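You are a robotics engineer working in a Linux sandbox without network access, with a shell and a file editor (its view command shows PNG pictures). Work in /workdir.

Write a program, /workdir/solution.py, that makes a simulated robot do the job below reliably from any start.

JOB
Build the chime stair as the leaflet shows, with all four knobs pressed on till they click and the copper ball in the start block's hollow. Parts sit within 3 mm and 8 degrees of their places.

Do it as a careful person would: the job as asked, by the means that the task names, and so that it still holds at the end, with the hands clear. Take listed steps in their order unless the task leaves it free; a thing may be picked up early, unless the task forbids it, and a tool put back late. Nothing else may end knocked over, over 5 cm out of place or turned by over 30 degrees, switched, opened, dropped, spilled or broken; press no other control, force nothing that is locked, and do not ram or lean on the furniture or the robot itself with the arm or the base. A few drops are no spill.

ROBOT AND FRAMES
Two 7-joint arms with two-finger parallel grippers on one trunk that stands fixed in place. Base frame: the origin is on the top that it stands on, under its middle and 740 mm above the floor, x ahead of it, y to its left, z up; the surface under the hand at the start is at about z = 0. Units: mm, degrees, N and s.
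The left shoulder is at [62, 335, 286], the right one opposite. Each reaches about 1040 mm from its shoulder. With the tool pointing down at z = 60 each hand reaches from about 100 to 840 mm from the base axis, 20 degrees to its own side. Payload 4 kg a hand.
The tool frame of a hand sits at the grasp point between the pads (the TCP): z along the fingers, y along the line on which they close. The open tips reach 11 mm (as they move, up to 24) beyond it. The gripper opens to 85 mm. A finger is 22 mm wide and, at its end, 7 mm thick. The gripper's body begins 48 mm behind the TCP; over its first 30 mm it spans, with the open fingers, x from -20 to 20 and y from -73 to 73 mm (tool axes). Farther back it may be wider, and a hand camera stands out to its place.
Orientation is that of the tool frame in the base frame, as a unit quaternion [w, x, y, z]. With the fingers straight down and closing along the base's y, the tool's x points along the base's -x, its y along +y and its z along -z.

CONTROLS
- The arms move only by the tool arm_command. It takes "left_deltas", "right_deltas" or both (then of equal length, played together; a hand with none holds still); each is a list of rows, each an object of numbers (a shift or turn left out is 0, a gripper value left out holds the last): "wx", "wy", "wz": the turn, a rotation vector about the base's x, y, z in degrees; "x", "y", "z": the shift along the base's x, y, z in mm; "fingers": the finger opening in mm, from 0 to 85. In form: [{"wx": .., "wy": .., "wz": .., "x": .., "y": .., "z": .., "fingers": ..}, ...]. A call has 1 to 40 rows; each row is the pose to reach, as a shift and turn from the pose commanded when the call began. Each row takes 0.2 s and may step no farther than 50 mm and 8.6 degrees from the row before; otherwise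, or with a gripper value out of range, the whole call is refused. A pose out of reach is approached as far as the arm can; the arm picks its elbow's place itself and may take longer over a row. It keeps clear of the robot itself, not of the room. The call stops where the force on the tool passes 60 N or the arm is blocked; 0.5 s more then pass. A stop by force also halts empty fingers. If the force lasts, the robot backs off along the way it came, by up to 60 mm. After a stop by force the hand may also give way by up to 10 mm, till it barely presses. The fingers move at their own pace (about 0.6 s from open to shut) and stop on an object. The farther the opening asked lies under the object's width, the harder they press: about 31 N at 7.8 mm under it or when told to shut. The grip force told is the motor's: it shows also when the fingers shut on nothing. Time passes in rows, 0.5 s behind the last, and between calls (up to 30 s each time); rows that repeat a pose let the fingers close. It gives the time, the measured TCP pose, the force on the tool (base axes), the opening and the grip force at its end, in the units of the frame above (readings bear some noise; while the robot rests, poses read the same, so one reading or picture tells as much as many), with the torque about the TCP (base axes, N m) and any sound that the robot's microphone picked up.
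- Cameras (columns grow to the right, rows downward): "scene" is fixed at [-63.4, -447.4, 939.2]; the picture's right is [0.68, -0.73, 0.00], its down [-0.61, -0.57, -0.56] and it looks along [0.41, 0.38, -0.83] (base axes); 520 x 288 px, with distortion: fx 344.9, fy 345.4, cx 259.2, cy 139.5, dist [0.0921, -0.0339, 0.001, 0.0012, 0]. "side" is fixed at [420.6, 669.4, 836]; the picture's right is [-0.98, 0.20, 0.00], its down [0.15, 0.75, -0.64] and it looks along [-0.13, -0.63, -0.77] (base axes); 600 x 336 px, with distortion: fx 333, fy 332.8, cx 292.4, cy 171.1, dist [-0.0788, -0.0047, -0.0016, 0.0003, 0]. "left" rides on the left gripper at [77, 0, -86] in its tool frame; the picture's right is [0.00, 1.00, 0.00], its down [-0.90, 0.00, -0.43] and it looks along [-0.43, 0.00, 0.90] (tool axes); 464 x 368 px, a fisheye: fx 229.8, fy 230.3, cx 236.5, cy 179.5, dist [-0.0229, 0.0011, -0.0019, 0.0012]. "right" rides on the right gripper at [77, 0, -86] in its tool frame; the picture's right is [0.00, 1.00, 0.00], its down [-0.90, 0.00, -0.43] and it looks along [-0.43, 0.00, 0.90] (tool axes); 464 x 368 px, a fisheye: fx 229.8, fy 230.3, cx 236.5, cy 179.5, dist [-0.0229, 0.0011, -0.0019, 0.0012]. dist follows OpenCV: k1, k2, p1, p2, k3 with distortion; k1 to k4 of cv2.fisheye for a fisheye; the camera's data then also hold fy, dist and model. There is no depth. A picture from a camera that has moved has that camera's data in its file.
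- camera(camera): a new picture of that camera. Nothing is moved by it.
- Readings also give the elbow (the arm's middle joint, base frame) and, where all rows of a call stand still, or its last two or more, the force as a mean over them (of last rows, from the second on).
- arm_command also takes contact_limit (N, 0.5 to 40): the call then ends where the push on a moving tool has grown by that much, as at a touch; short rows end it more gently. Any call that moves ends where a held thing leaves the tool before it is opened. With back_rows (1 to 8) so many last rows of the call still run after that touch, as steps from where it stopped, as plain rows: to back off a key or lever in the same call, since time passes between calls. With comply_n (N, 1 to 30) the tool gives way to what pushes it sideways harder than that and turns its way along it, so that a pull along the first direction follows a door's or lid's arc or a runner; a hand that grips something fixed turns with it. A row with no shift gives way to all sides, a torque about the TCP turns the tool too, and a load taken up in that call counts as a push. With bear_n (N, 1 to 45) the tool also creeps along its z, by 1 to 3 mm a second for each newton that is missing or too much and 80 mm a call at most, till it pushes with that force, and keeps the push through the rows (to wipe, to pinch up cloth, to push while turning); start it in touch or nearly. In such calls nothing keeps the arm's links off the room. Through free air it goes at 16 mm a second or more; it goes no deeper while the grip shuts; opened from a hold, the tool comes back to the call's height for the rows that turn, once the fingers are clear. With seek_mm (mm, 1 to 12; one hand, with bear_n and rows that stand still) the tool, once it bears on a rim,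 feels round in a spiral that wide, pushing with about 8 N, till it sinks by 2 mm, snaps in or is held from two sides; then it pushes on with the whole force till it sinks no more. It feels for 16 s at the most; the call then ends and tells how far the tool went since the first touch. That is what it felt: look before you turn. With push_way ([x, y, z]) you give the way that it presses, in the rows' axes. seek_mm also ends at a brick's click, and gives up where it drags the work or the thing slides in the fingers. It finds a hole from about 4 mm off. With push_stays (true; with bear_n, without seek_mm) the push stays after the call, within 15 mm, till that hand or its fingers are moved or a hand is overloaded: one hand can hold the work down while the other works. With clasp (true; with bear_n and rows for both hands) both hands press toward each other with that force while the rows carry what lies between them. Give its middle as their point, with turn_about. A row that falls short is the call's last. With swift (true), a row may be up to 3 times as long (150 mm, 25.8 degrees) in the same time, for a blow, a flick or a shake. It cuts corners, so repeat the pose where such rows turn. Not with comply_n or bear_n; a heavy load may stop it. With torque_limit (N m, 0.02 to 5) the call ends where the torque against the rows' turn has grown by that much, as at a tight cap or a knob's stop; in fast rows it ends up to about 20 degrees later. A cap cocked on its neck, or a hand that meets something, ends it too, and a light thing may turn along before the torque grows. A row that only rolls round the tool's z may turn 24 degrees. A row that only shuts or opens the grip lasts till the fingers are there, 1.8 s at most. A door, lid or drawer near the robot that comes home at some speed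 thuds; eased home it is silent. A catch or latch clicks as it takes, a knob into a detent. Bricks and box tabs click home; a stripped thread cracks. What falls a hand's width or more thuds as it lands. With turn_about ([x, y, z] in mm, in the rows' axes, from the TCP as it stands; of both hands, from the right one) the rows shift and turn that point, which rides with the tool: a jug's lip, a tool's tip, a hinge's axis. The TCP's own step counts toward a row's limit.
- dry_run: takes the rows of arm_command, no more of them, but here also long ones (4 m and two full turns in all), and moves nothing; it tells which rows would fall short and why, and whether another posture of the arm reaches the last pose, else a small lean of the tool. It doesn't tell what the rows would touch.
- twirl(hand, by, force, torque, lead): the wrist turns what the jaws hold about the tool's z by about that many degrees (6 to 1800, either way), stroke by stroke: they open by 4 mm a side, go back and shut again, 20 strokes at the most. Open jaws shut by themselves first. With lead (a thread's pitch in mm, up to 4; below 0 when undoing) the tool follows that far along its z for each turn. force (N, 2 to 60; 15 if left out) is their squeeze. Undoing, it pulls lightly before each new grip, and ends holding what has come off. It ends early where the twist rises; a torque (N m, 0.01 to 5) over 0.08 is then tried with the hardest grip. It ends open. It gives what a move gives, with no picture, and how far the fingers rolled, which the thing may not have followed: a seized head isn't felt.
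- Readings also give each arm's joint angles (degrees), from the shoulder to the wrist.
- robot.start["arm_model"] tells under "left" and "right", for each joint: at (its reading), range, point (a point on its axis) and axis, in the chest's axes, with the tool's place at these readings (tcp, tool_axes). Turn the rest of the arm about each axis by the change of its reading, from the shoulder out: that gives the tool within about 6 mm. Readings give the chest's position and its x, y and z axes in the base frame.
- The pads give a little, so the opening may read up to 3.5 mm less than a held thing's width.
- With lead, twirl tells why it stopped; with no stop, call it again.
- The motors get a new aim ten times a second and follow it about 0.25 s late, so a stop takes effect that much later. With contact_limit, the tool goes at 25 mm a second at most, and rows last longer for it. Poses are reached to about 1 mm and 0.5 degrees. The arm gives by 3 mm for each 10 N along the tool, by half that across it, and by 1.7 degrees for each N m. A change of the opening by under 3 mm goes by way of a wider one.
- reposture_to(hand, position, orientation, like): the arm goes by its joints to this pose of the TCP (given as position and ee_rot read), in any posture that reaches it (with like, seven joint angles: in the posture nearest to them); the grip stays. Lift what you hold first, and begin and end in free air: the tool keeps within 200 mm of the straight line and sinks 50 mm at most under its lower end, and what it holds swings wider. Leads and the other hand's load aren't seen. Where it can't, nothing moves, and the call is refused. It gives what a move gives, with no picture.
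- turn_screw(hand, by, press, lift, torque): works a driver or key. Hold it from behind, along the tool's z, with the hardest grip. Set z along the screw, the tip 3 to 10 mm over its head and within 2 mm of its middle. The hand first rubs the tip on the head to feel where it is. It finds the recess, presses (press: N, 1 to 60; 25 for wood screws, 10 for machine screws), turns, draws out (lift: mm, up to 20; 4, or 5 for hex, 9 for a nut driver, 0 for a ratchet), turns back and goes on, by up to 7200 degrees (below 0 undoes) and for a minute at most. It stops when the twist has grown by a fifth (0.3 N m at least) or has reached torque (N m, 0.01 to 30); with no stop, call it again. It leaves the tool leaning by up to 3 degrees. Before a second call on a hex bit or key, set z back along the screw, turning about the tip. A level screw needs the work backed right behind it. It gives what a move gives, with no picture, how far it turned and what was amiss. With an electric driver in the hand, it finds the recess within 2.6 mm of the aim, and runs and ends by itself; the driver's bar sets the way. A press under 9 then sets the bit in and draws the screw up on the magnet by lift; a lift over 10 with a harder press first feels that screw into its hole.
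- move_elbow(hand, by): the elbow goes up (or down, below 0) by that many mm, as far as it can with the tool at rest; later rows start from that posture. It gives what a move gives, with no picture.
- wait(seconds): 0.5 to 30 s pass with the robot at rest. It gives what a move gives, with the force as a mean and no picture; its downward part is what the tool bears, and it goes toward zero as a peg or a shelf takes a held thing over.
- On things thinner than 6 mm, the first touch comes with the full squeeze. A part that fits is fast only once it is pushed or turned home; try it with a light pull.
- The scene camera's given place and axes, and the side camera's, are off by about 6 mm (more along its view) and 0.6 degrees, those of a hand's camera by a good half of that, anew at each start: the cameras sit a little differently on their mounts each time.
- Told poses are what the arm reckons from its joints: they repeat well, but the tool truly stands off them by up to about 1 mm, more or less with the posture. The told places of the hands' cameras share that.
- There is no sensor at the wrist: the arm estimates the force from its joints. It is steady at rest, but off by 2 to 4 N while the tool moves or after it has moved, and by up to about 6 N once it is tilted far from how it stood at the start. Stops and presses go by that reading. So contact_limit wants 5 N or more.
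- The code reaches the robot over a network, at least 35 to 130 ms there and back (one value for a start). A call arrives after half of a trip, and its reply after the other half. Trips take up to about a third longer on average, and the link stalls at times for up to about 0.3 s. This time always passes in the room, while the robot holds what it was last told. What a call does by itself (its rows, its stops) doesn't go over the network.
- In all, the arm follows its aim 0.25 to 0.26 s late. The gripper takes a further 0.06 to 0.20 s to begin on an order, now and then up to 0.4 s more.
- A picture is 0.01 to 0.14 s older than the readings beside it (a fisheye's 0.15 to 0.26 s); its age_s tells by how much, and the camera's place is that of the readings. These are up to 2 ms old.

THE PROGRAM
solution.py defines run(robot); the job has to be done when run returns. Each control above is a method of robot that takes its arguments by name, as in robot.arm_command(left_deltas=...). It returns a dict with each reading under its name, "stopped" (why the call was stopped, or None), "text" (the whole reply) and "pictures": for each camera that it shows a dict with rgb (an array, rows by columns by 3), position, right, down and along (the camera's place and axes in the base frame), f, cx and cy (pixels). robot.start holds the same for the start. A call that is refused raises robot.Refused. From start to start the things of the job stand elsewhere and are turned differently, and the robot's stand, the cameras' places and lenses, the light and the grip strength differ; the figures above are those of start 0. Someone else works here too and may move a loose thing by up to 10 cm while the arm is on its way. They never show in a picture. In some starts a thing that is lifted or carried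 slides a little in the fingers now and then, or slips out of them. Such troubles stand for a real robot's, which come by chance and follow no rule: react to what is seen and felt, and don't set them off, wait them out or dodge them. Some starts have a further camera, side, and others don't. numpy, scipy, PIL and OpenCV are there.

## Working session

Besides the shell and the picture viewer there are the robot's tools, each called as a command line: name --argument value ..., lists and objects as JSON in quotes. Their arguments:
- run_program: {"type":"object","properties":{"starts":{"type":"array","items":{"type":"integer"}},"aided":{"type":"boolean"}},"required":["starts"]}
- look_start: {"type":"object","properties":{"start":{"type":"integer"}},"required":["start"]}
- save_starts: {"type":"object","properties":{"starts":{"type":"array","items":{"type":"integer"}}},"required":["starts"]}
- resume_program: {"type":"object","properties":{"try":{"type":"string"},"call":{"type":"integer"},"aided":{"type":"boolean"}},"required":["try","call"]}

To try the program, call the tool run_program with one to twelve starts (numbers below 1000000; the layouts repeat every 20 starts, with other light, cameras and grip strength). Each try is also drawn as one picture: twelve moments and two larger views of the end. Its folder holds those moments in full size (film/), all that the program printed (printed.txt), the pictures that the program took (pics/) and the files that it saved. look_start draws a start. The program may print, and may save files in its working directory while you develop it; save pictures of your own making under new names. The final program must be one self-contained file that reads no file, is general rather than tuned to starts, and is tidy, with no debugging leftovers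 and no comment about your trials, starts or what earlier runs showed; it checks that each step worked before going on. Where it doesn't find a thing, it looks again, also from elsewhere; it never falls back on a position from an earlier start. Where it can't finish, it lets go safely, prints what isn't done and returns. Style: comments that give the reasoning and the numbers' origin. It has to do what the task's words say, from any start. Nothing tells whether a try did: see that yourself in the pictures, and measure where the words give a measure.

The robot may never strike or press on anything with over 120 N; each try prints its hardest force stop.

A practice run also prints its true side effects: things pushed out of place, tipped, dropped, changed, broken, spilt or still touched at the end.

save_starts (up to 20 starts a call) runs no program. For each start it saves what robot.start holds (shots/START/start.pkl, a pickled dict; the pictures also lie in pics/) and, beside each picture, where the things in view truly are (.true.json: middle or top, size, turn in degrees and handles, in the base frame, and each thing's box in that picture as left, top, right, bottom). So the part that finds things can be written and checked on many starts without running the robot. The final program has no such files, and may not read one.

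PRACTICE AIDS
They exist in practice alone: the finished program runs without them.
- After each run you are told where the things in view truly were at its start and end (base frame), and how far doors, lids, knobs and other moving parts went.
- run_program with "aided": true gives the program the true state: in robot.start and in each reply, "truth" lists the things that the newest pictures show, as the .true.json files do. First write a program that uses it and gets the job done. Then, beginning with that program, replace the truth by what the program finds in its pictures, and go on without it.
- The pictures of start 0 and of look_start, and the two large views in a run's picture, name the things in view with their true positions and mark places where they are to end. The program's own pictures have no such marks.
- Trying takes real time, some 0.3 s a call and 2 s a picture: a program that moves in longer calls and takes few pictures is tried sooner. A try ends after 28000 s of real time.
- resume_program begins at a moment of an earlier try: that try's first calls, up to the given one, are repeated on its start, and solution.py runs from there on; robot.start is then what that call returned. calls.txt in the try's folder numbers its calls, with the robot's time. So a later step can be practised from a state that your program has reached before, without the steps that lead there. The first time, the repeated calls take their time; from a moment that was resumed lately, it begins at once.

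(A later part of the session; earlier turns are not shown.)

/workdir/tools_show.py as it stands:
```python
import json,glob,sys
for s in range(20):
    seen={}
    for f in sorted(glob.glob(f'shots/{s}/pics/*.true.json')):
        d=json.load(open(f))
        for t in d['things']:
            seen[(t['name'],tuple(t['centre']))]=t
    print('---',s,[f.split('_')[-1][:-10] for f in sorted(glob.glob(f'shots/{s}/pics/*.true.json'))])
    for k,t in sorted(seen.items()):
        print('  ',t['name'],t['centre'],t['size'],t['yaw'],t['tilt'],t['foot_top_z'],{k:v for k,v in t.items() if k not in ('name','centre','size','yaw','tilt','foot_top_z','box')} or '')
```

View /workdir/pics/m_scene0.png

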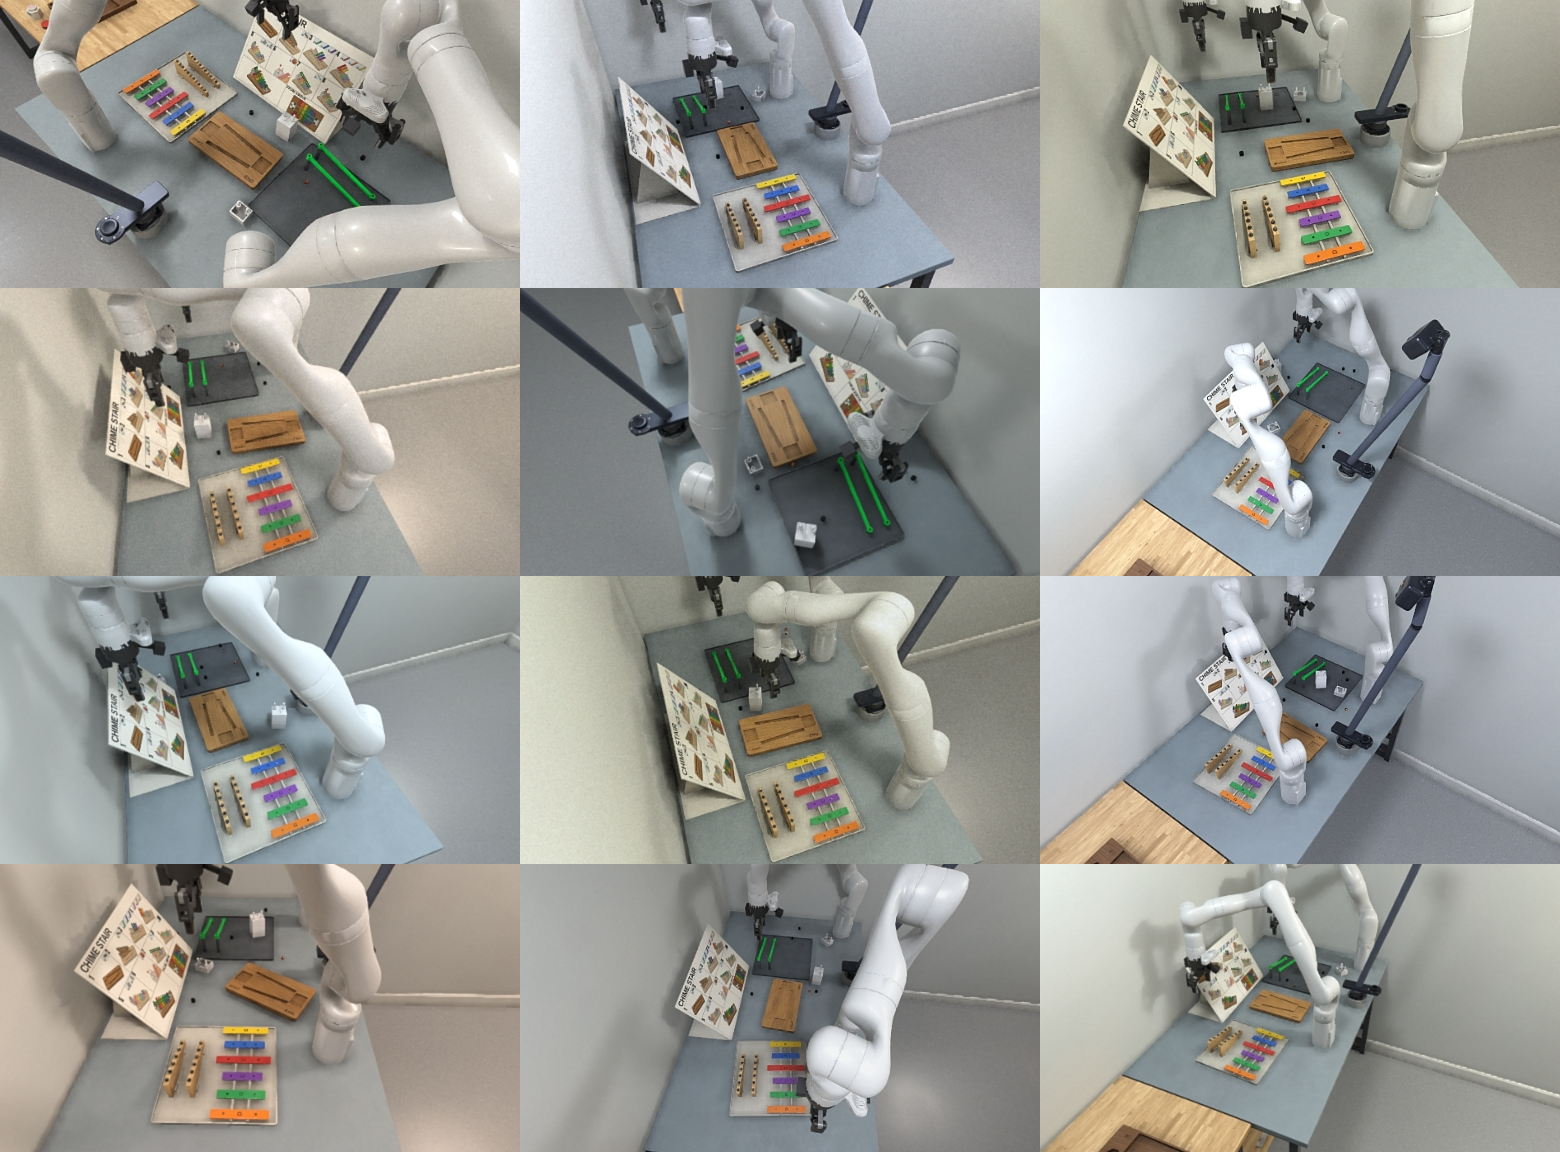

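View /workdir/pics/m_side0.png

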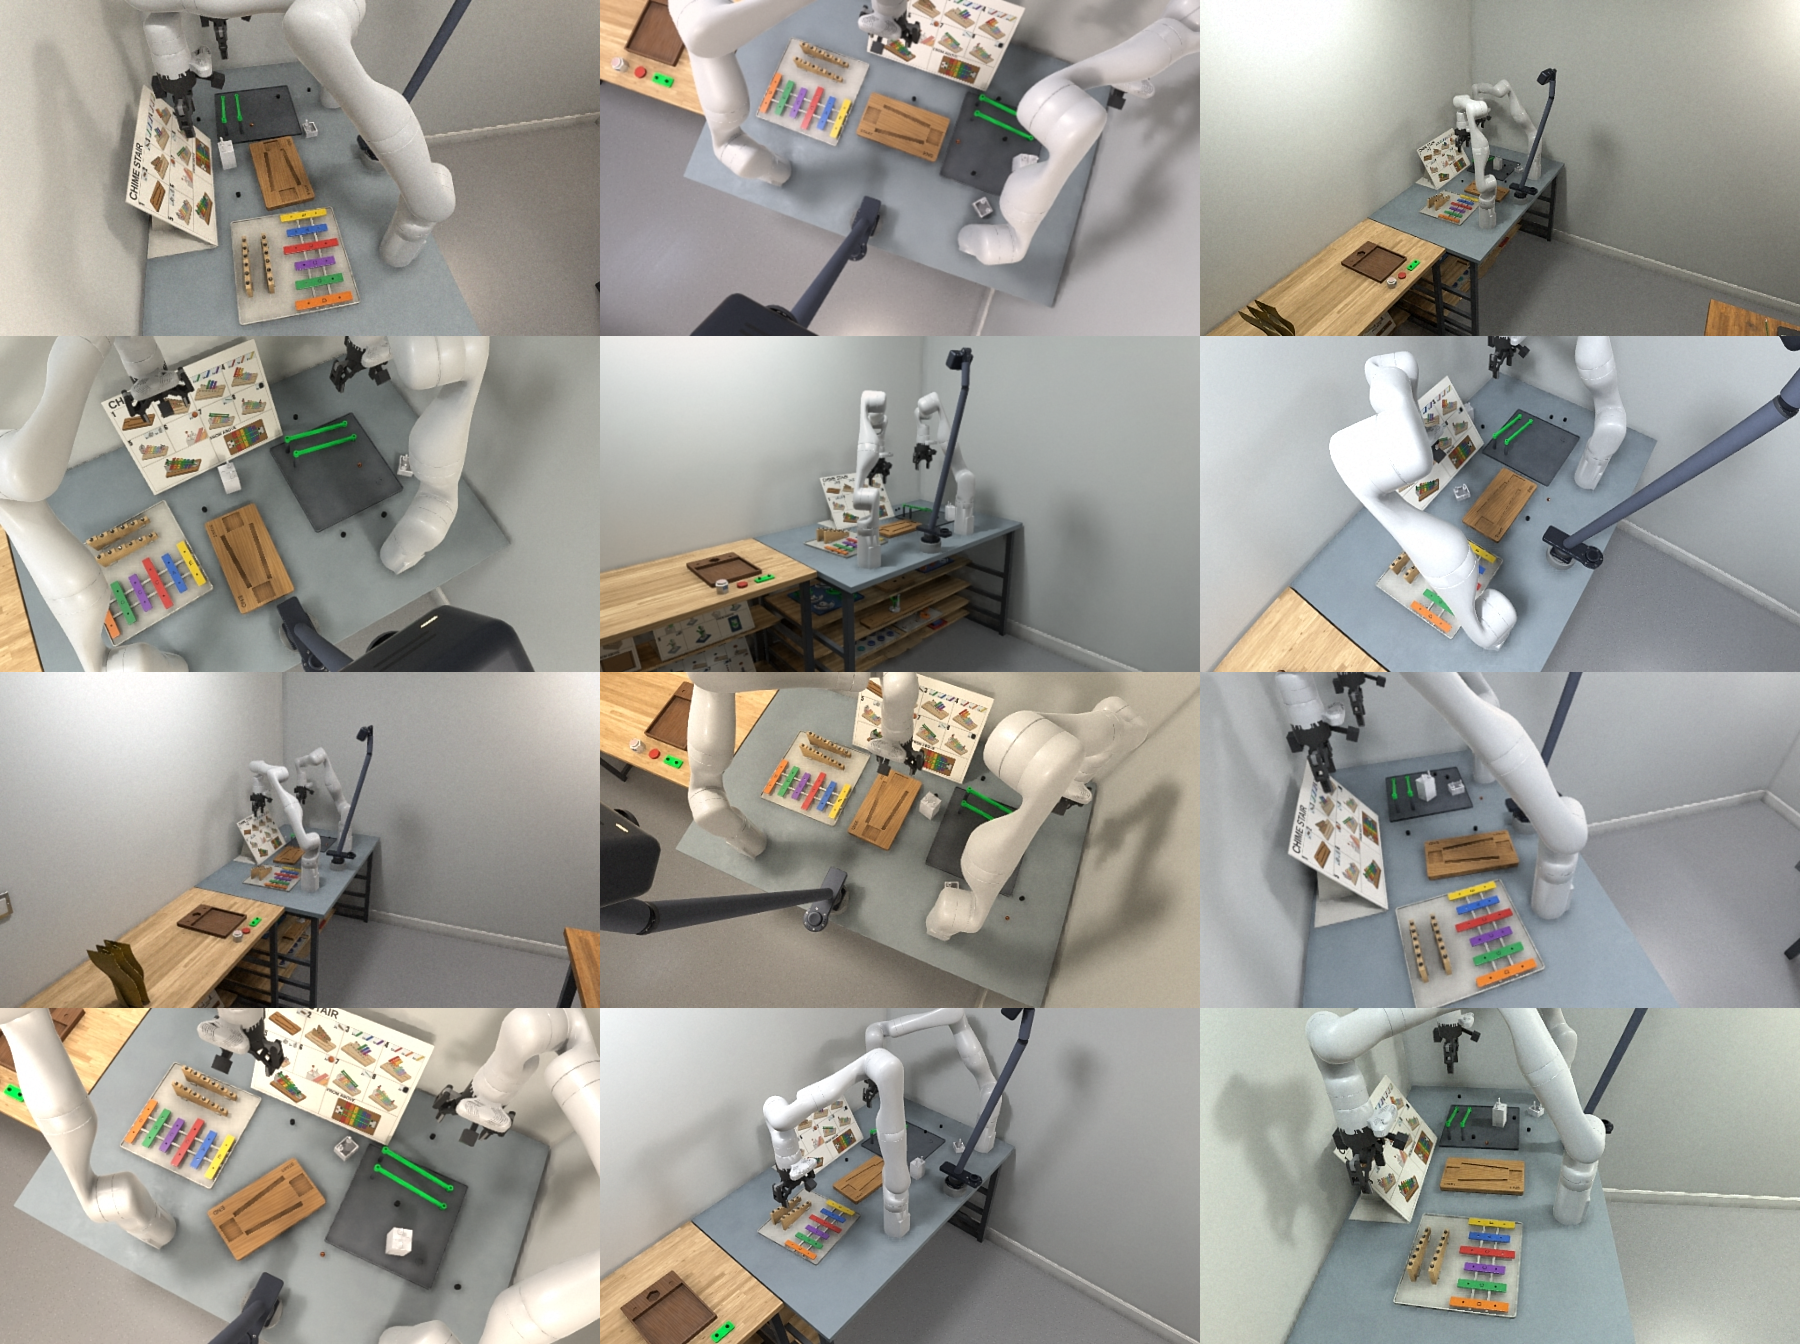

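```bash
cd /workdir; python3 tools_show.py | grep -E -e '---|base|ball|box|block|knob|fence|stringer|red' | tail -n +98 | cut -c1-100 | sed 's/\.0//g'
```

```text
   chime stair base [219, 93, 11] [270, 150, 22] -4 0 [0, 22] 
   copper ball [112, -187, 6] [13, 13, 13] 40 0 [0, 13] 
   end box [190, -261, 29] [42, 50, 50] -80 0 [4, 54] 
   push-on knob [208, -360, 11] [15, 15, 13] -57 0 [4, 17] 
   push-on knob [395, -65, 7] [15, 15, 13] 144 0 [0, 13] 
   red chime bar [240, 338, 16] [22, 150, 5] -86 0 [13, 18] 
   sloping fence [365, -288, 46] [211, 15, 71] -89 0 [10, 81] 
   sloping fence [419, -287, 46] [211, 15, 71] -89 0 [10, 81] 
   start block [303, -255, 57] [44, 50, 106] 129 0 [4, 111] 
   stepped stringer [359, 372, 42] [162, 12, 76] -86 0 [4, 80] 
   stepped stringer [413, 377, 42] [162, 12, 76] -86 0 [4, 80] 
--- 9 ['left', 'right', 'scene', 'side']
   chime stair base [228, 101, 11] [270, 150, 22] 150 0 [0, 22] 
   copper ball [183, -77, 6] [13, 13, 13] -5 0 [0, 13] 
   end box [468, -17, 25] [42, 50, 50] -112 0 [0, 50] 
   push-on knob [385, -198, 11] [15, 15, 13] -60 0 [4, 17] 
   push-on knob [480, 149, 7] [15, 15, 13] -48 0 [0, 13] 
   red chime bar [299, 378, 16] [22, 150, 5] -90 0 [13, 18] 
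   sloping fence [427, -210, 46] [211, 15, 71] -90 0 [10, 81] 
   sloping fence [481, -210, 46] [211, 15, 71] -90 0 [10, 81] 
   start block [283, -233, 57] [44, 50, 106] 107 0 [4, 111] 
   stepped stringer [421, 403, 42] [162, 12, 76] -90 0 [4, 80] 
   stepped stringer [475, 403, 42] [162, 12, 76] -90 0 [4, 80] 
--- 10 ['left', 'right', 'scene', 'side']
   chime stair base [330, 197, 11] [270, 150, 22] -94 0 [0, 22] 
   copper ball [212, 101, 6] [13, 13, 13] 130 0 [0, 13] 
   end box [135, -241, 25] [42, 50, 50] 49 0 [0, 50] 
   push-on knob [332, -243, 11] [15, 15, 13] 2 0 [4, 17] 
   push-on knob [490, 156, 7] [15, 15, 13] 23 0 [0, 13] 
   red chime bar [283, 496, 16] [22, 150, 5] -82 0 [13, 18] 
   sloping fence [427, -110, 46] [211, 15, 71] -90 0 [10, 81] 
   sloping fence [481, -110, 46] [211, 15, 71] -90 0 [10, 81] 
   start block [179, 31, 53] [44, 50, 106] 175 0 [0, 107] 
   stepped stringer [400, 537, 42] [162, 12, 76] -82 0 [4, 80] 
   stepped stringer [454, 544, 42] [162, 12, 76] -82 0 [4, 80] 
--- 11 ['left', 'right', 'scene', 'side']
   chime stair base [330, 191, 11] [270, 150, 22] 180 0 [0, 22] 
   copper ball [335, 9, 10] [13, 13, 13] -169 138 [1, 20] 
   end box [147, -224, 25] [42, 50, 50] 52 0 [0, 50] 
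   push-on knob [178, -94, 7] [15, 15, 13] -179 0 [0, 13] 
   push-on knob [390, -25, 11] [15, 15, 13] -105 0 [4, 17] 
   red chime bar [292, 497, 16] [22, 150, 5] -93 0 [13, 18] 
   sloping fence [427, -110, 46] [211, 15, 71] -90 0 [10, 81] 
   sloping fence [481, -110, 46] [211, 15, 71] -90 0 [10, 81] 
   start block [296, -133, 57] [44, 50, 106] -13 0 [4, 111] 
   stepped stringer [415, 516, 42] [162, 12, 76] -93 0 [4, 80] 
   stepped stringer [469, 514, 42] [162, 12, 76] -93 0 [4, 80] 
--- 12 ['left', 'right', 'scene', 'side']
   chime stair base [329, 27, 11] [270, 150, 22] -171 0 [0, 22] 
   copper ball [177, -162, 6] [13, 13, 13] -140 0 [0, 13] 
   end box [281, -130, 25] [42, 50, 50] -157 0 [0, 50] 
   push-on knob [247, -477, 7] [15, 15, 13] 26 0 [0, 13] 
   push-on knob [481, -135, 7] [15, 15, 13] 48 0 [0, 13] 
   red chime bar [305, 275, 16] [22, 150, 5] -90 0 [13, 18] 
   sloping fence [427, -310, 46] [211, 15, 71] -90 0 [10, 81] 
   sloping fence [481, -310, 46] [211, 15, 71] -90 0 [10, 81] 
   start block [363, -391, 57] [44, 50, 106] -8 0 [4, 111] 
   stepped stringer [427, 300, 42] [162, 12, 76] -90 0 [4, 80] 
   stepped stringer [481, 300, 42] [162, 12, 76] -90 0 [4, 80] 
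--- 13 ['left', 'right', 'scene', 'side']
   chime stair base [231, 19, 11] [270, 150, 22] 1 0 [0, 22] 
   copper ball [383, -405, 10] [13, 13, 13] -109 0 [4, 17] 
   end box [328, -327, 29] [42, 50, 50] 123 0 [4, 54] 
   push-on knob [362, -542, 7] [15, 15, 13] 139 0 [0, 13] 
   push-on knob [615, -316, 7] [15, 15, 13] 122 0 [0, 13] 
   red chime bar [288, 283, 16] [22, 150, 5] -86 0 [13, 18] 
   sloping fence [427, -310, 46] [211, 15, 71] -90 0 [10, 81] 
   sloping fence [481, -310, 46] [211, 15, 71] -90 0 [10, 81] 
   start block [165, -441, 53] [44, 50, 106] 97 0 [0, 107] 
   stepped stringer [408, 316, 42] [162, 12, 76] -86 0 [4, 80] 
   stepped stringer [462, 320, 42] [162, 12, 76] -86 0 [4, 80] 
--- 14 ['left', 'right', 'scene', 'side']
   chime stair base [279, -31, 11] [270, 150, 22] -178 0 [0, 22] 
   copper ball [460, -73, 6] [13, 13, 13] 162 0 [0, 13] 
   end box [203, -528, 25] [42, 50, 50] -124 0 [0, 50] 
   push-on knob [176, -284, 7] [15, 15, 13] 107 0 [0, 13] 
   push-on knob [313, -337, 11] [15, 15, 13] 57 0 [4, 17] 
   red chime bar [279, 249, 16] [22, 150, 5] -80 0 [13, 18] 
   sloping fence [427, -360, 46] [211, 15, 71] -90 0 [10, 81] 
   sloping fence [481, -360, 46] [211, 15, 71] -90 0 [10, 81] 
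   start block [176, -201, 53] [44, 50, 106] -38 0 [0, 107] 
   stepped stringer [395, 294, 42] [162, 12, 76] -80 0 [4, 80] 
   stepped stringer [448, 304, 42] [162, 12, 76] -80 0 [4, 80] 
--- 15 ['left', 'right', 'scene', 'side']
   chime stair base [231, 109, 11] [270, 150, 22] -17 0 [0, 22] 
   copper ball [397, -90, 10] [13, 13, 13] -140 0 [4, 17] 
   end box [178, -155, 25] [42, 50, 50] 94 0 [0, 50] 
   push-on knob [191, -39, 7] [15, 15, 13] 152 0 [0, 13] 
   push-on knob [303, -329, 11] [15, 15, 13] 129 0 [4, 17] 
   red chime bar [287, 379, 16] [22, 150, 5] -87 0 [13, 18] 
   sloping fence [427, -210, 46] [211, 15, 71] -90 0 [10, 81] 
   sloping fence [481, -210, 46] [211, 15, 71] -90 0 [10, 81] 
   start block [446, 10, 53] [44, 50, 106] -37 0 [0, 107] 
   stepped stringer [407, 409, 42] [162, 12, 76] -87 0 [4, 80] 
   stepped stringer [461, 412, 42] [162, 12, 76] -87 0 [4, 80] 
--- 16 ['left', 'right', 'scene', 'side']
   chime stair base [240, 99, 11] [270, 150, 22] 174 0 [0, 22] 
   copper ball [300, -237, 10] [13, 13, 13] 32 0 [4, 17] 
   end box [353, -280, 29] [42, 50, 50] 10 0 [4, 54] 
   push-on knob [179, -96, 7] [15, 15, 13] -178 0 [0, 13] 
   push-on knob [432, -82, 11] [15, 15, 13] -96 0 [4, 17] 
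   red chime bar [281, 355, 16] [22, 150, 5] -85 0 [13, 18] 
   sloping fence [427, -210, 46] [211, 15, 71] -90 0 [10, 81] 
   sloping fence [481, -210, 46] [211, 15, 71] -90 0 [10, 81] 
   start block [639, -176, 53] [44, 50, 106] -32 0 [0, 107] 
   stepped stringer [401, 390, 42] [162, 12, 76] -85 0 [4, 80] 
   stepped stringer [455, 394, 42] [162, 12, 76] -85 0 [4, 80] 
--- 17 ['left', 'right', 'scene', 'side']
   chime stair base [362, -118, 11] [270, 150, 22] 149 0 [0, 22] 
   copper ball [211, -582, 6] [13, 13, 13] 170 0 [0, 13] 
   end box [637, -361, 25] [42, 50, 50] -83 0 [0, 50] 
   push-on knob [175, -395, 7] [15, 15, 13] -4 0 [0, 13] 
   push-on knob [298, -443, 11] [15, 15, 13] -46 0 [4, 17] 
   red chime bar [294, 185, 16] [22, 150, 5] -87 0 [13, 18] 
   sloping fence [427, -410, 46] [211, 15, 71] -90 0 [10, 81] 
   sloping fence [481, -410, 46] [211, 15, 71] -90 0 [10, 81] 
   start block [305, -338, 57] [44, 50, 106] -64 0 [4, 111] 
   stepped stringer [414, 217, 42] [162, 12, 76] -87 0 [4, 80] 
   stepped stringer [468, 220, 42] [162, 12, 76] -87 0 [4, 80] 
--- 18 ['left', 'right', 'scene', 'side']
   chime stair base [306, 50, 11] [270, 150, 22] -26 0 [0, 22] 
   copper ball [394, -254, 10] [13, 13, 13] 101 0 [4, 17] 
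   end box [346, -317, 29] [42, 50, 50] -125 0 [4, 54] 
   push-on knob [381, -105, 7] [15, 15, 13] -99 0 [0, 13] 
   push-on knob [470, -243, 7] [15, 15, 13] 120 0 [0, 13] 
   red chime bar [239, 323, 16] [22, 150, 5] -89 0 [13, 18] 
   sloping fence [310, -213, 46] [211, 15, 71] 0 0 [10, 81] 
   sloping fence [310, -159, 46] [211, 15, 71] 0 0 [10, 81] 
   start block [130, -206, 53] [44, 50, 106] 130 0 [0, 107] 
   stepped stringer [361, 350, 42] [162, 12, 76] -89 0 [4, 80] 
   stepped stringer [415, 351, 42] [162, 12, 76] -89 0 [4, 80] 
--- 19 ['left', 'right', 'scene', 'side']
   chime stair base [341, -110, 11] [270, 150, 22] -91 0 [0, 22] 
   copper ball [261, -598, 6] [13, 13, 13] 68 0 [0, 13] 
   end box [189, -183, 25] [42, 50, 50] -108 0 [0, 50] 
   push-on knob [257, -526, 11] [15, 15, 13] -21 0 [4, 17] 
   push-on knob [454, -241, 7] [15, 15, 13] -86 0 [0, 13] 
   red chime bar [284, 204, 16] [22, 150, 5] -83 0 [13, 18] 
   sloping fence [427, -410, 46] [211, 15, 71] -90 0 [10, 81] 
   sloping fence [481, -410, 46] [211, 15, 71] -90 0 [10, 81] 
   start block [164, -68, 53] [44, 50, 106] -43 0 [0, 107] 
   stepped stringer [402, 243, 42] [162, 12, 76] -83 0 [4, 80] 
   stepped stringer [456, 249, 42] [162, 12, 76] -83 0 [4, 80] 
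```

```bash
cd /workdir; python3 -c "
from PIL import Image
for c in ['scene','side','left','right']:
    im=Image.open(f'shots/0/pics/000_{c}.png'); im.resize((im.width*3,im.height*3),Image.LANCZOS).save(f'pics/z_{c}.png')
"
```

```text
(no output)
```

View /workdir/pics/z_left.png

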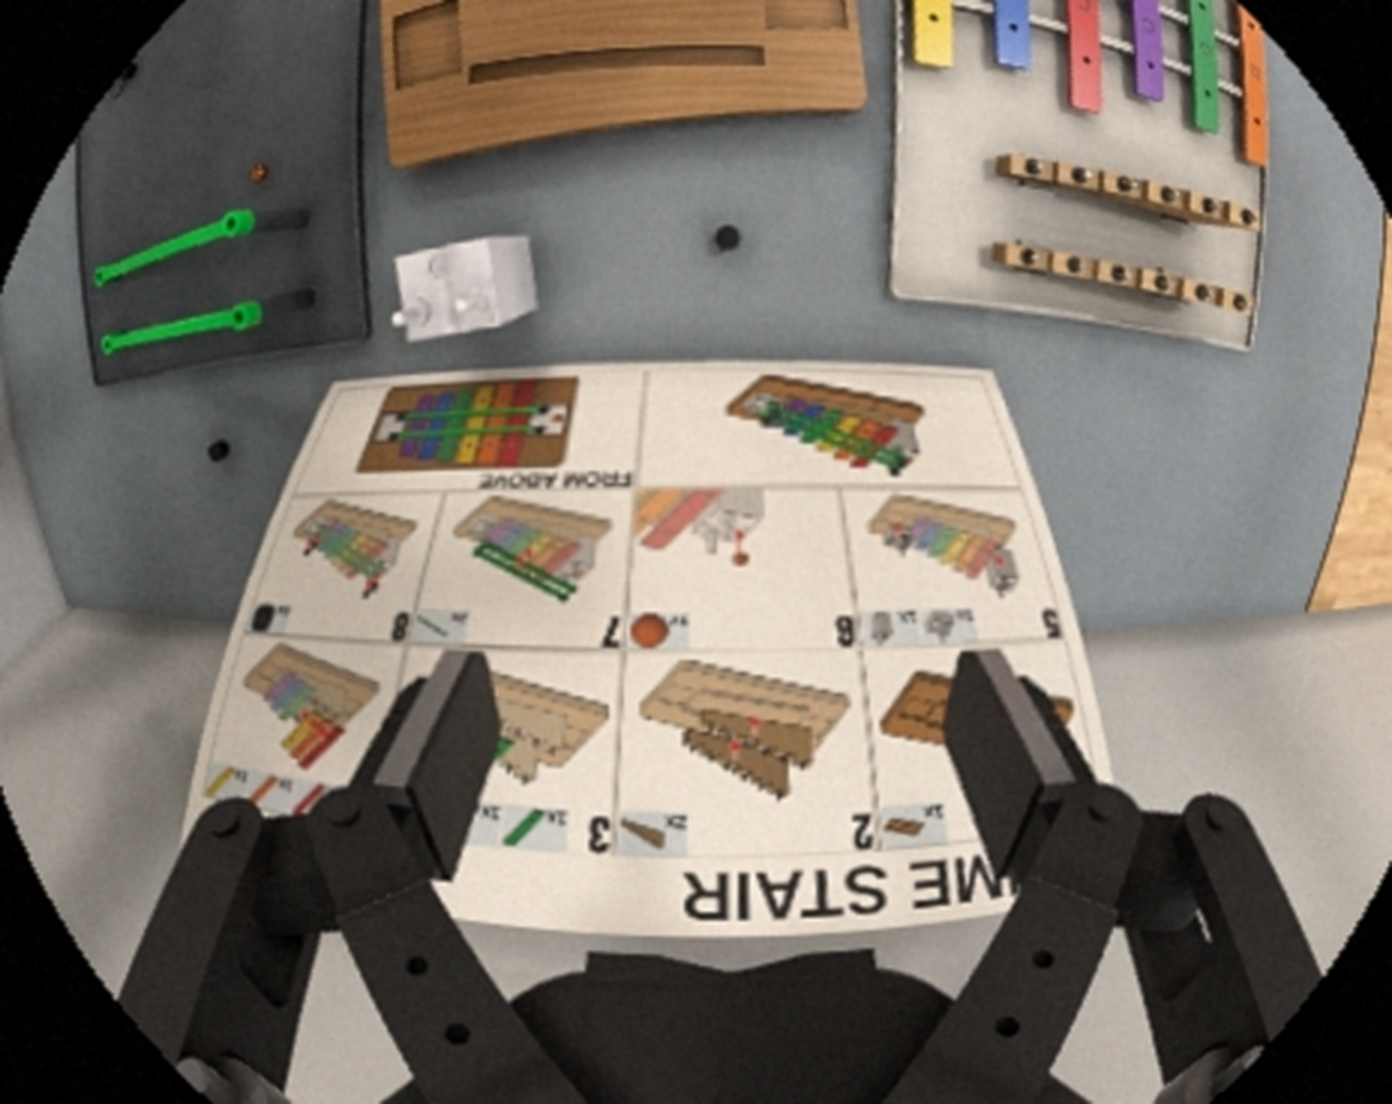

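View /workdir/pics/z_side.png

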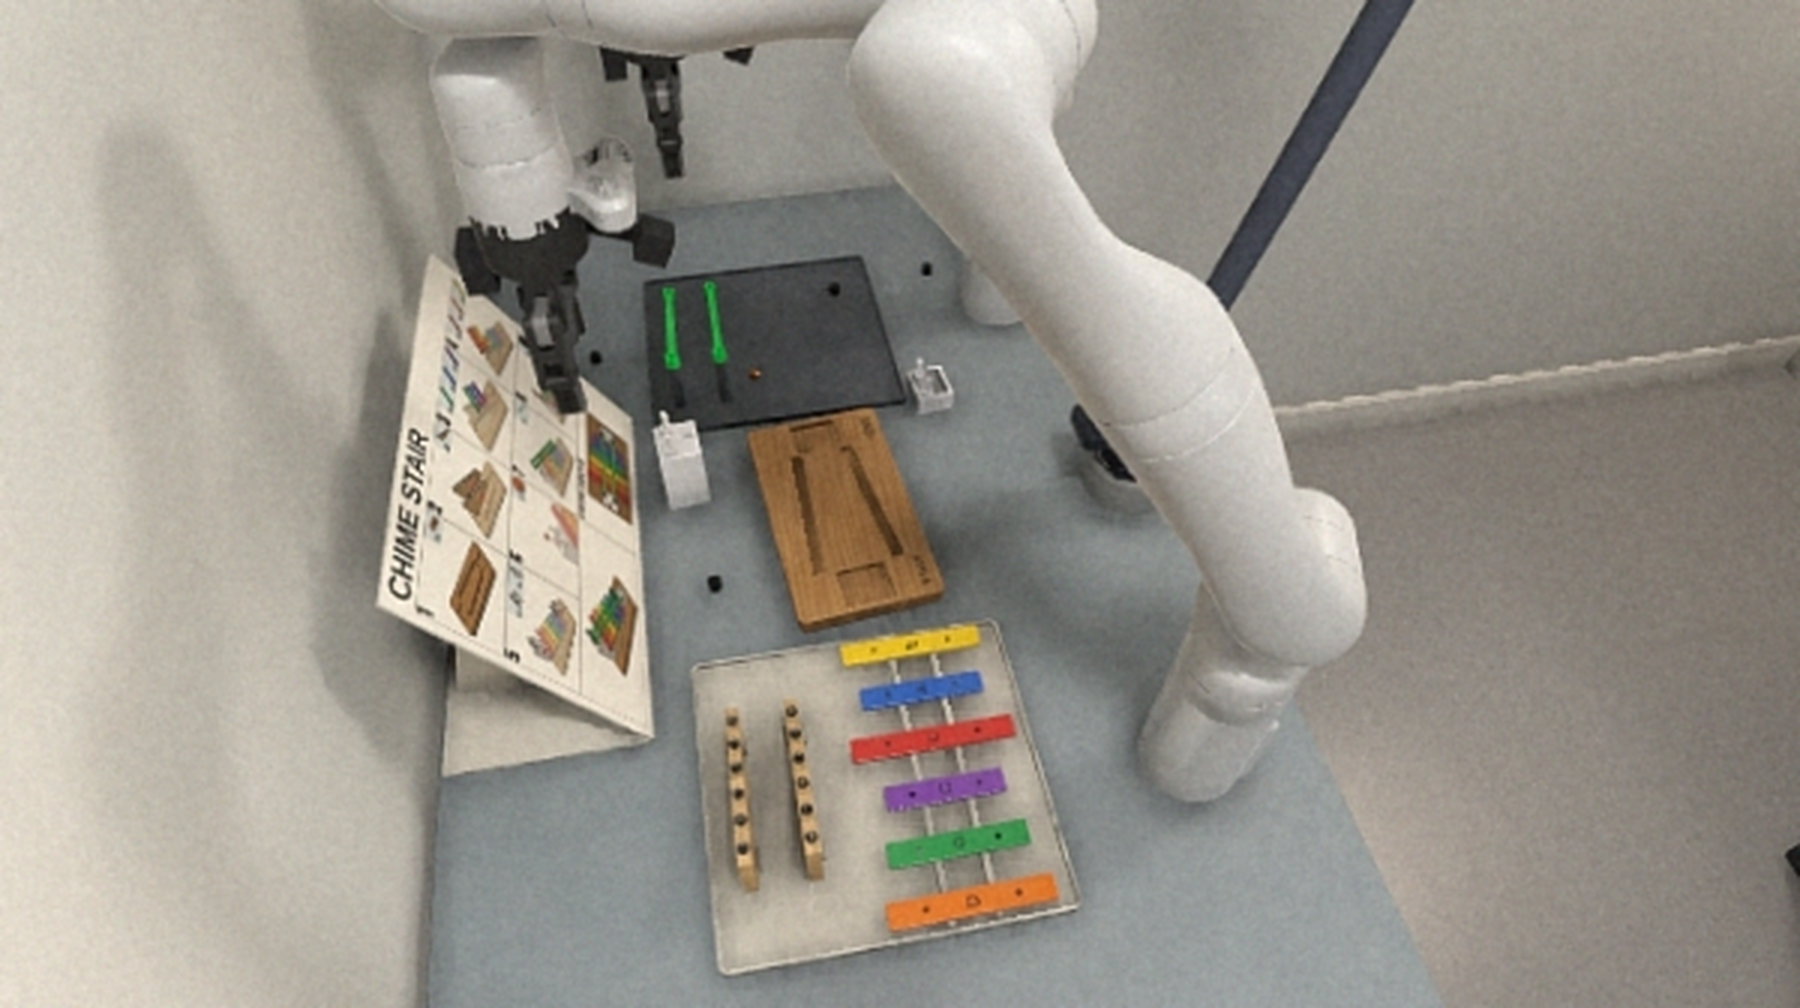

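```bash
mkdir -p /workdir/dev && cd /workdir/dev && cat > lib0.py <<'E'
import numpy as np, cv2, math, pickle
from scipy.spatial.transform import Rotation as Rot

class Cam:
    def __init__(s, p):
        s.pos=np.array(p['position'],float)
        R=np.array([p['right'],p['down'],p['along']],float)
        u,_,vt=np.linalg.svd(R); s.R=u@vt
        s.fx=p['f']; s.fy=p.get('fy',p['f']); s.cx=p['cx']; s.cy=p['cy']
        s.dist=np.array(p.get('dist',[0]*5),float); s.fish=p.get('model')=='fisheye'
        s.rgb=p.get('rgb')
    def project(s,P):
        P=np.asarray(P,float); q=(P-s.pos)@s.R.T
        x,y,z=q[...,0],q[...,1],q[...,2]
        if s.fish:
            r=np.hypot(x,y)+1e-12; th=np.arctan2(r,z); k=s.dist; t2=th*th
            td=th*(1+t2*(k[0]+t2*(k[1]+t2*(k[2]+t2*k[3]))))
            a,b=x*td/r,y*td/r
        else:
            z=np.maximum(z,1e-6); a,b=x/z,y/z; r2=a*a+b*b; k1,k2,p1,p2,k3=s.dist
            g=1+r2*(k1+r2*(k2+r2*k3))
            a,b=a*g+2*p1*a*b+p2*(r2+2*a*a), b*g+p1*(r2+2*b*b)+2*p2*a*b
        return np.stack([s.fx*a+s.cx,s.fy*b+s.cy],-1)
    def ray(s,uv):
        uv=np.asarray(uv,float); a=(uv[...,0]-s.cx)/s.fx; b=(uv[...,1]-s.cy)/s.fy
        if s.fish:
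            td=np.hypot(a,b)+1e-12; th=td.copy(); k=s.dist
            for _ in range(8):
                t2=th*th; th=td/(1+t2*(k[0]+t2*(k[1]+t2*(k[2]+t2*k[3]))))
            d=np.stack([np.sin(th)*a/td,np.sin(th)*b/td,np.cos(th)],-1)
        else:
            k1,k2,p1,p2,k3=s.dist; x,y=a.copy(),b.copy()
            for _ in range(10):
                r2=x*x+y*y; g=1+r2*(k1+r2*(k2+r2*k3))
                x,y=(a-2*p1*x*y-p2*(r2+2*x*x))/g,(b-p1*(r2+2*y*y)-2*p2*x*y)/g
            d=np.stack([x,y,np.ones_like(x)],-1); d/=np.linalg.norm(d,axis=-1,keepdims=True)
        return d@s.R
    def at_z(s,uv,z):
        d=s.ray(uv); t=(z-s.pos[2])/d[...,2]
        return s.pos+d*t[...,None]
    def plane(s,o,ex,ey,w,h,interp=cv2.INTER_CUBIC):
        j,i=np.meshgrid(np.arange(w),np.arange(h))
        P=np.asarray(o)+j[...,None]*np.asarray(ex)+i[...,None]*np.asarray(ey)
        uv=s.project(P).astype(np.float32)
        return cv2.remap(s.rgb,uv[...,0],uv[...,1],interp)

def quatR(q): return Rot.from_quat([q[1],q[2],q[3],q[0]]).as_matrix()
DOWN=np.diag([-1.,1,-1])
def Rz(d): return Rot.from_euler('z',d,degrees=True).as_matrix()
def Ry(d): return Rot.from_euler('y',d,degrees=True).as_matrix()
def Rx(d): return Rot.from_euler('x',d,degrees=True).as_matrix()
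def tool(yaw,pitch=0): return Rz(yaw)@Ry(pitch)@DOWN
CAMOFF=np.array([77.,0,-86])

class Arm:
    def __init__(s,robot,name):
        s.r=robot; s.n=name; s.read(robot.start)
    def read(s,rep):
        s.rep=rep; s.p=np.array(rep[s.n+'_position'],float); s.R=quatR(rep[s.n+'_ee_rot'])
        s.gap=rep[s.n+'_finger_gap']; s.F=np.array(rep[s.n+'_contact_force']); s.q=np.array(rep[s.n+'_joint angles'])
    def rows(s,p,R=None,fingers=None,step=45,ang=8,hold=0):
        d=np.asarray(p,float)-s.p
        w=np.zeros(3) if R is None else Rot.from_matrix(R@s.R.T).as_rotvec(degrees=True)
        n=max(1,int(math.ceil(max(np.linalg.norm(d)/step,np.linalg.norm(w)/ang))))
        out=[]
        for i in list(range(1,n+1))+[n]*hold:
            r=dict(zip(('x','y','z','wx','wy','wz'),[float(v) for v in np.r_[d,w]*i/n]))
            if fingers is not None: r['fingers']=float(fingers)
            out.append(r)
        return out
    def go(s,p,R=None,fingers=None,step=45,ang=8,hold=0,**kw):
        rep=s.r.arm_command(**{s.n+'_deltas':s.rows(p,R,fingers,step,ang,hold)},**kw)
        s.read(rep)
        print(s.n,'go',np.round(p,1),'->',s.p,'F',s.F,'gap',s.gap,'stop',rep['stopped'],'q',s.q,'t',rep['time_s'])
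        return rep
    def look(s,campos,R,**kw):
        s.go(np.asarray(campos)-R@CAMOFF,R,**kw)
        return s.r.camera(camera=s.n)
E
python3 - <<'E'
import sys; sys.path.insert(0,'/workdir/dev')
from lib0 import *
d=pickle.load(open('/workdir/shots/0/start.pkl','rb'))
c=Cam(d['pictures']['left']); s=Cam(d['pictures']['side'])
print(c.at_z(np.array([[333,382],[992,370]])/3,0))
print(s.at_z(np.array([[652,738],[445,776],[632,415]])/3,0))
# top corners
for uv in ([377,606],[430,257]):
    for z in (200,220,240,260,280): print(z,s.at_z(np.array(uv)/3,z))
E
```

```text
[[ 542.51216765 -197.37704997    0.        ]
 [ 539.47652053  226.88699015    0.        ]]
[[ 541.52775932  209.19022749    0.        ]
 [ 731.38130801  213.52427169    0.        ]
 [ 541.99243045 -223.66957768    0.        ]]
200 [721.25685898 164.72142822 200.        ]
220 [711.80224077 180.59182356 220.        ]
240 [702.34762256 196.4622189  240.        ]
260 [692.89300436 212.33261424 260.        ]
280 [683.43838615 228.20300958 280.        ]
200 [ 722.74356836 -302.57192207  200.        ]
220 [ 713.24219828 -272.00676729  220.        ]
240 [ 703.74082821 -241.44161251  240.        ]
260 [ 694.23945813 -210.87645773  260.        ]
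280 [ 684.73808806 -180.31130294  280.        ]
```

```bash
cd /workdir && cat dev/lib0.py > solution.py && cat >> solution.py <<'E'

def run(robot):
    L=Arm(robot,'left'); Rr=Arm(robot,'right')
    Rr.go([350,-420,300])
    L.go([400,50,330])
    n=np.array([-.866,0,.5]); up=np.array([.5,0,.866]); o=np.array([541,0,0.])
    R=tool(0,-34.5)
    for v,ys in ((245,(150,50,-50,-150)),(160,(-150,-50,50,150)),(95,(100,-100))):
        for y in ys:
            rep=L.look(o+up*v+n*150+np.array([0,y,0]),R)
    print(rep['text'])
    print(rep.keys())
    L.go([400,0,250],tool(0))
    for cp in ([250,-7,260],[290,70,190],[290,-90,190],[380,300,250],[370,260,200],[240,220,180],[240,380,180]):
        L.look(cp,tool(0))
E
```

```text
(no output)
```

run_program --starts '[0]' --aided true

```text
start 0: the program ran to its end; ended at 35 s after 37 calls; force stops 0; side effects: none; picture: runs/002_start0/film.png
truly, at the start (base frame, mm): chime stair base middle [325.0, -7.0, 11.0], turned -85.0 degrees; stepped stringer middle [410.0, 298.0, 42.0], turned -91.0 degrees; stepped stringer middle [464.0, 297.0, 42.0], turned -91.0 degrees; start block middle [484.0, -80.0, 53.0], turned 5.0 degrees; end box middle [187.0, -172.0, 25.0], turned -176.0 degrees; red chime bar middle [288.0, 274.0, 16.0], turned -91.0 degrees; orange chime bar middle [290.0, 424.0, 16.0], turned -91.0 degrees; yellow chime bar middle [287.0, 174.0, 16.0], turned -91.0 degrees; green chime bar middle [289.0, 374.0, 16.0], turned -91.0 degrees; blue chime bar middle [287.0, 224.0, 16.0], turned -91.0 degrees; purple chime bar middle [289.0, 324.0, 16.0], turned -91.0 degrees; copper ball middle [389.0, -242.0, 10.0], turned 158.0 degrees; sloping fence middle [427.0, -310.0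, 46.0], turned -90.0 degrees; sloping fence middle [481.0, -310.0, 46.0], turned -90.0 degrees; push-on knob middle [134.0, -411.0, 7.0], turned -176.0 degrees; push-on knob middle [465.0, 58.0, 7.0], turned -57.0 degrees
truly, at the end (base frame, mm): chime stair base middle [325.0, -7.0, 11.0], turned -85.0 degrees; stepped stringer middle [410.0, 298.0, 42.0], turned -91.0 degrees; stepped stringer middle [464.0, 297.0, 42.0], turned -91.0 degrees; start block middle [484.0, -80.0, 53.0], turned 5.0 degrees; end box middle [187.0, -172.0, 25.0], turned -176.0 degrees; red chime bar middle [288.0, 274.0, 16.0], turned -91.0 degrees; orange chime bar middle [290.0, 424.0, 16.0], turned -91.0 degrees; yellow chime bar middle [287.0, 174.0, 16.0], turned -91.0 degrees; green chime bar middle [289.0, 374.0, 16.0], turned -91.0 degrees; blue chime bar middle [287.0, 224.0, 16.0], turned -91.0 degrees; purple chime bar middle [289.0, 324.0, 16.0], turned -91.0 degrees; copper ball middle [389.0, -242.0, 10.0], turned 158.0 degrees; sloping fence middle [427.0, -310.0, 46.0], turned -90.0 degrees; sloping fence middle [481.0, -310.0, 46.0], turned -90.0 degrees; push-on knob middle [134.0, -411.0, 7.0], turned -176.0 degrees; push-on knob middle [465.0, 58.0, 7.0], turned -57.0 degrees
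.2  25.1 -10.1  94.1  32.8  33.5 132.4] t 5.6
left go [645.8  50.  259.9] -> [646.   49.6 259.8] F [ 1.9  2.1 -0.4] gap 85.2 stop None q [ 29.2  30.9  -8.2  84.5  37.1  41.4 121.6] t 6.8
left go [645.8 -50.  259.9] -> [646.3 -48.5 259.8] F [1.5 0.4 0. ] gap 85.2 stop None q [ 38.   38.6  -8.5  70.6  37.9  50.3 117. ] t 8.8
left go [ 645.8 -150.   259.9] -> [ 645.9 -151.5  261.3] F [ 2.5  1.8 -0.2] gap 85.2 stop None q [ 46.1  50.4  -9.1  47.   37.   64.  118.4] t 10.8
left go [ 603.3 -150.   186.3] -> [ 602.5 -150.3  185.2] F [ 1.4  0.1 -0.1] gap 85.2 stop None q [ 50.8  48.7  -3.9  64.8  40.   51.  105.6] t 12.8
left go [603.3 -50.  186.3] -> [603.7 -49.6 186.6] F [ 1.8 -0.3  0.9] gap 85.2 stop None q [ 43.7  39.2  -3.2  83.7  42.8  39.8 104.9] t 14.2
left go [603.3  50.  186.3] -> [603.1  49.6 186.2] F [ 2.3  0.4 -0.1] gap 85.2 stop None q [ 35.8  31.9  -2.   98.   46.2  29.6 106.1] t 16.1
left go [603.3 150.  186.3] -> [603.4 149.6 185.5] F [ 3.7 -0.6 -0.4] gap 85.2 stop None q [ 26.7  26.4   1.1 108.6  47.3  19.  112.2] t 17.6
left go [570.8 100.  130. ] -> [571.2 100.6 130.5] F [ 2.2 -0.1  0.7] gap 85.2 stop None q [ 46.3  32.7  16.8 112.8  57.8  11.8  90.8] t 19.4
left go [ 570.8 -100.   130. ] -> [ 570.6 -100.3  129.9] F [ 0.5  2.1 -0.8] gap 85.2 stop None q [53.3 45.4  2.4 82.9 43.5 37.5 96.3] t 21.0
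taken
dict_keys(['stopped', 'text', 'taken', 'truth', 'pictures'])
left go [400   0 250] -> [400.2   0.  250.6] F [ 2.4 -0.5  0.4] gap 85.2 stop None q [ 29.3  26.8 -22.5  84.5  10.4  70.5 127.1] t 22.8
left go [327.  -7. 174.] -> [326.5  -6.4 173.6] F [ 1.4 -0.7  1.2] gap 85.2 stop None q [ 36.3  26.5 -21.4 100.8  11.4  54.8 117.8] t 24.1
left go [367.  70. 104.] -> [367.9  70.6 103.8] F [ 0.9 -0.9  1.1] gap 85.2 stop None q [ 26.   30.5 -19.4 110.9  14.7  41.2 125.4] t 25.5
left go [367. -90. 104.] -> [366.7 -90.7 103.9] F [1.1 0.1 0.9] gap 85.2 stop None q [ 43.3  42.  -17.7  86.9  14.6  53.5 114.5] t 27.1
left go [457. 300. 164.] -> [456.6 299.1 164.6] F [ 0.1 -0.6  2.7] gap 85.2 stop None q [ -9.9  23.3 -19.  107.6   9.6  50.5 166.3] t 30.4
left go [447. 260. 114.] -> [446.3 260.2 113.8] F [3.2 1.4 2.6] gap 85.2 stop None q [ -3.1  28.  -18.  112.4  12.7  41.4 157.6] t 31.6
left go [317. 220.  94.] -> [317.5 220.1  94.5] F [ 1.8 -1.3  1.6] gap 85.2 stop None q [  7.4  20.3 -19.3 133.5  14.3  27.8 141.8] t 33.2
left go [317. 380.  94.] -> [316.6 380.5  93.2] F [ 0.2 -1.1  2.1] gap 85.2 stop None q [-27.5  19.2 -19.4 136.3  13.5  26.5 176.7] t 34.6
```

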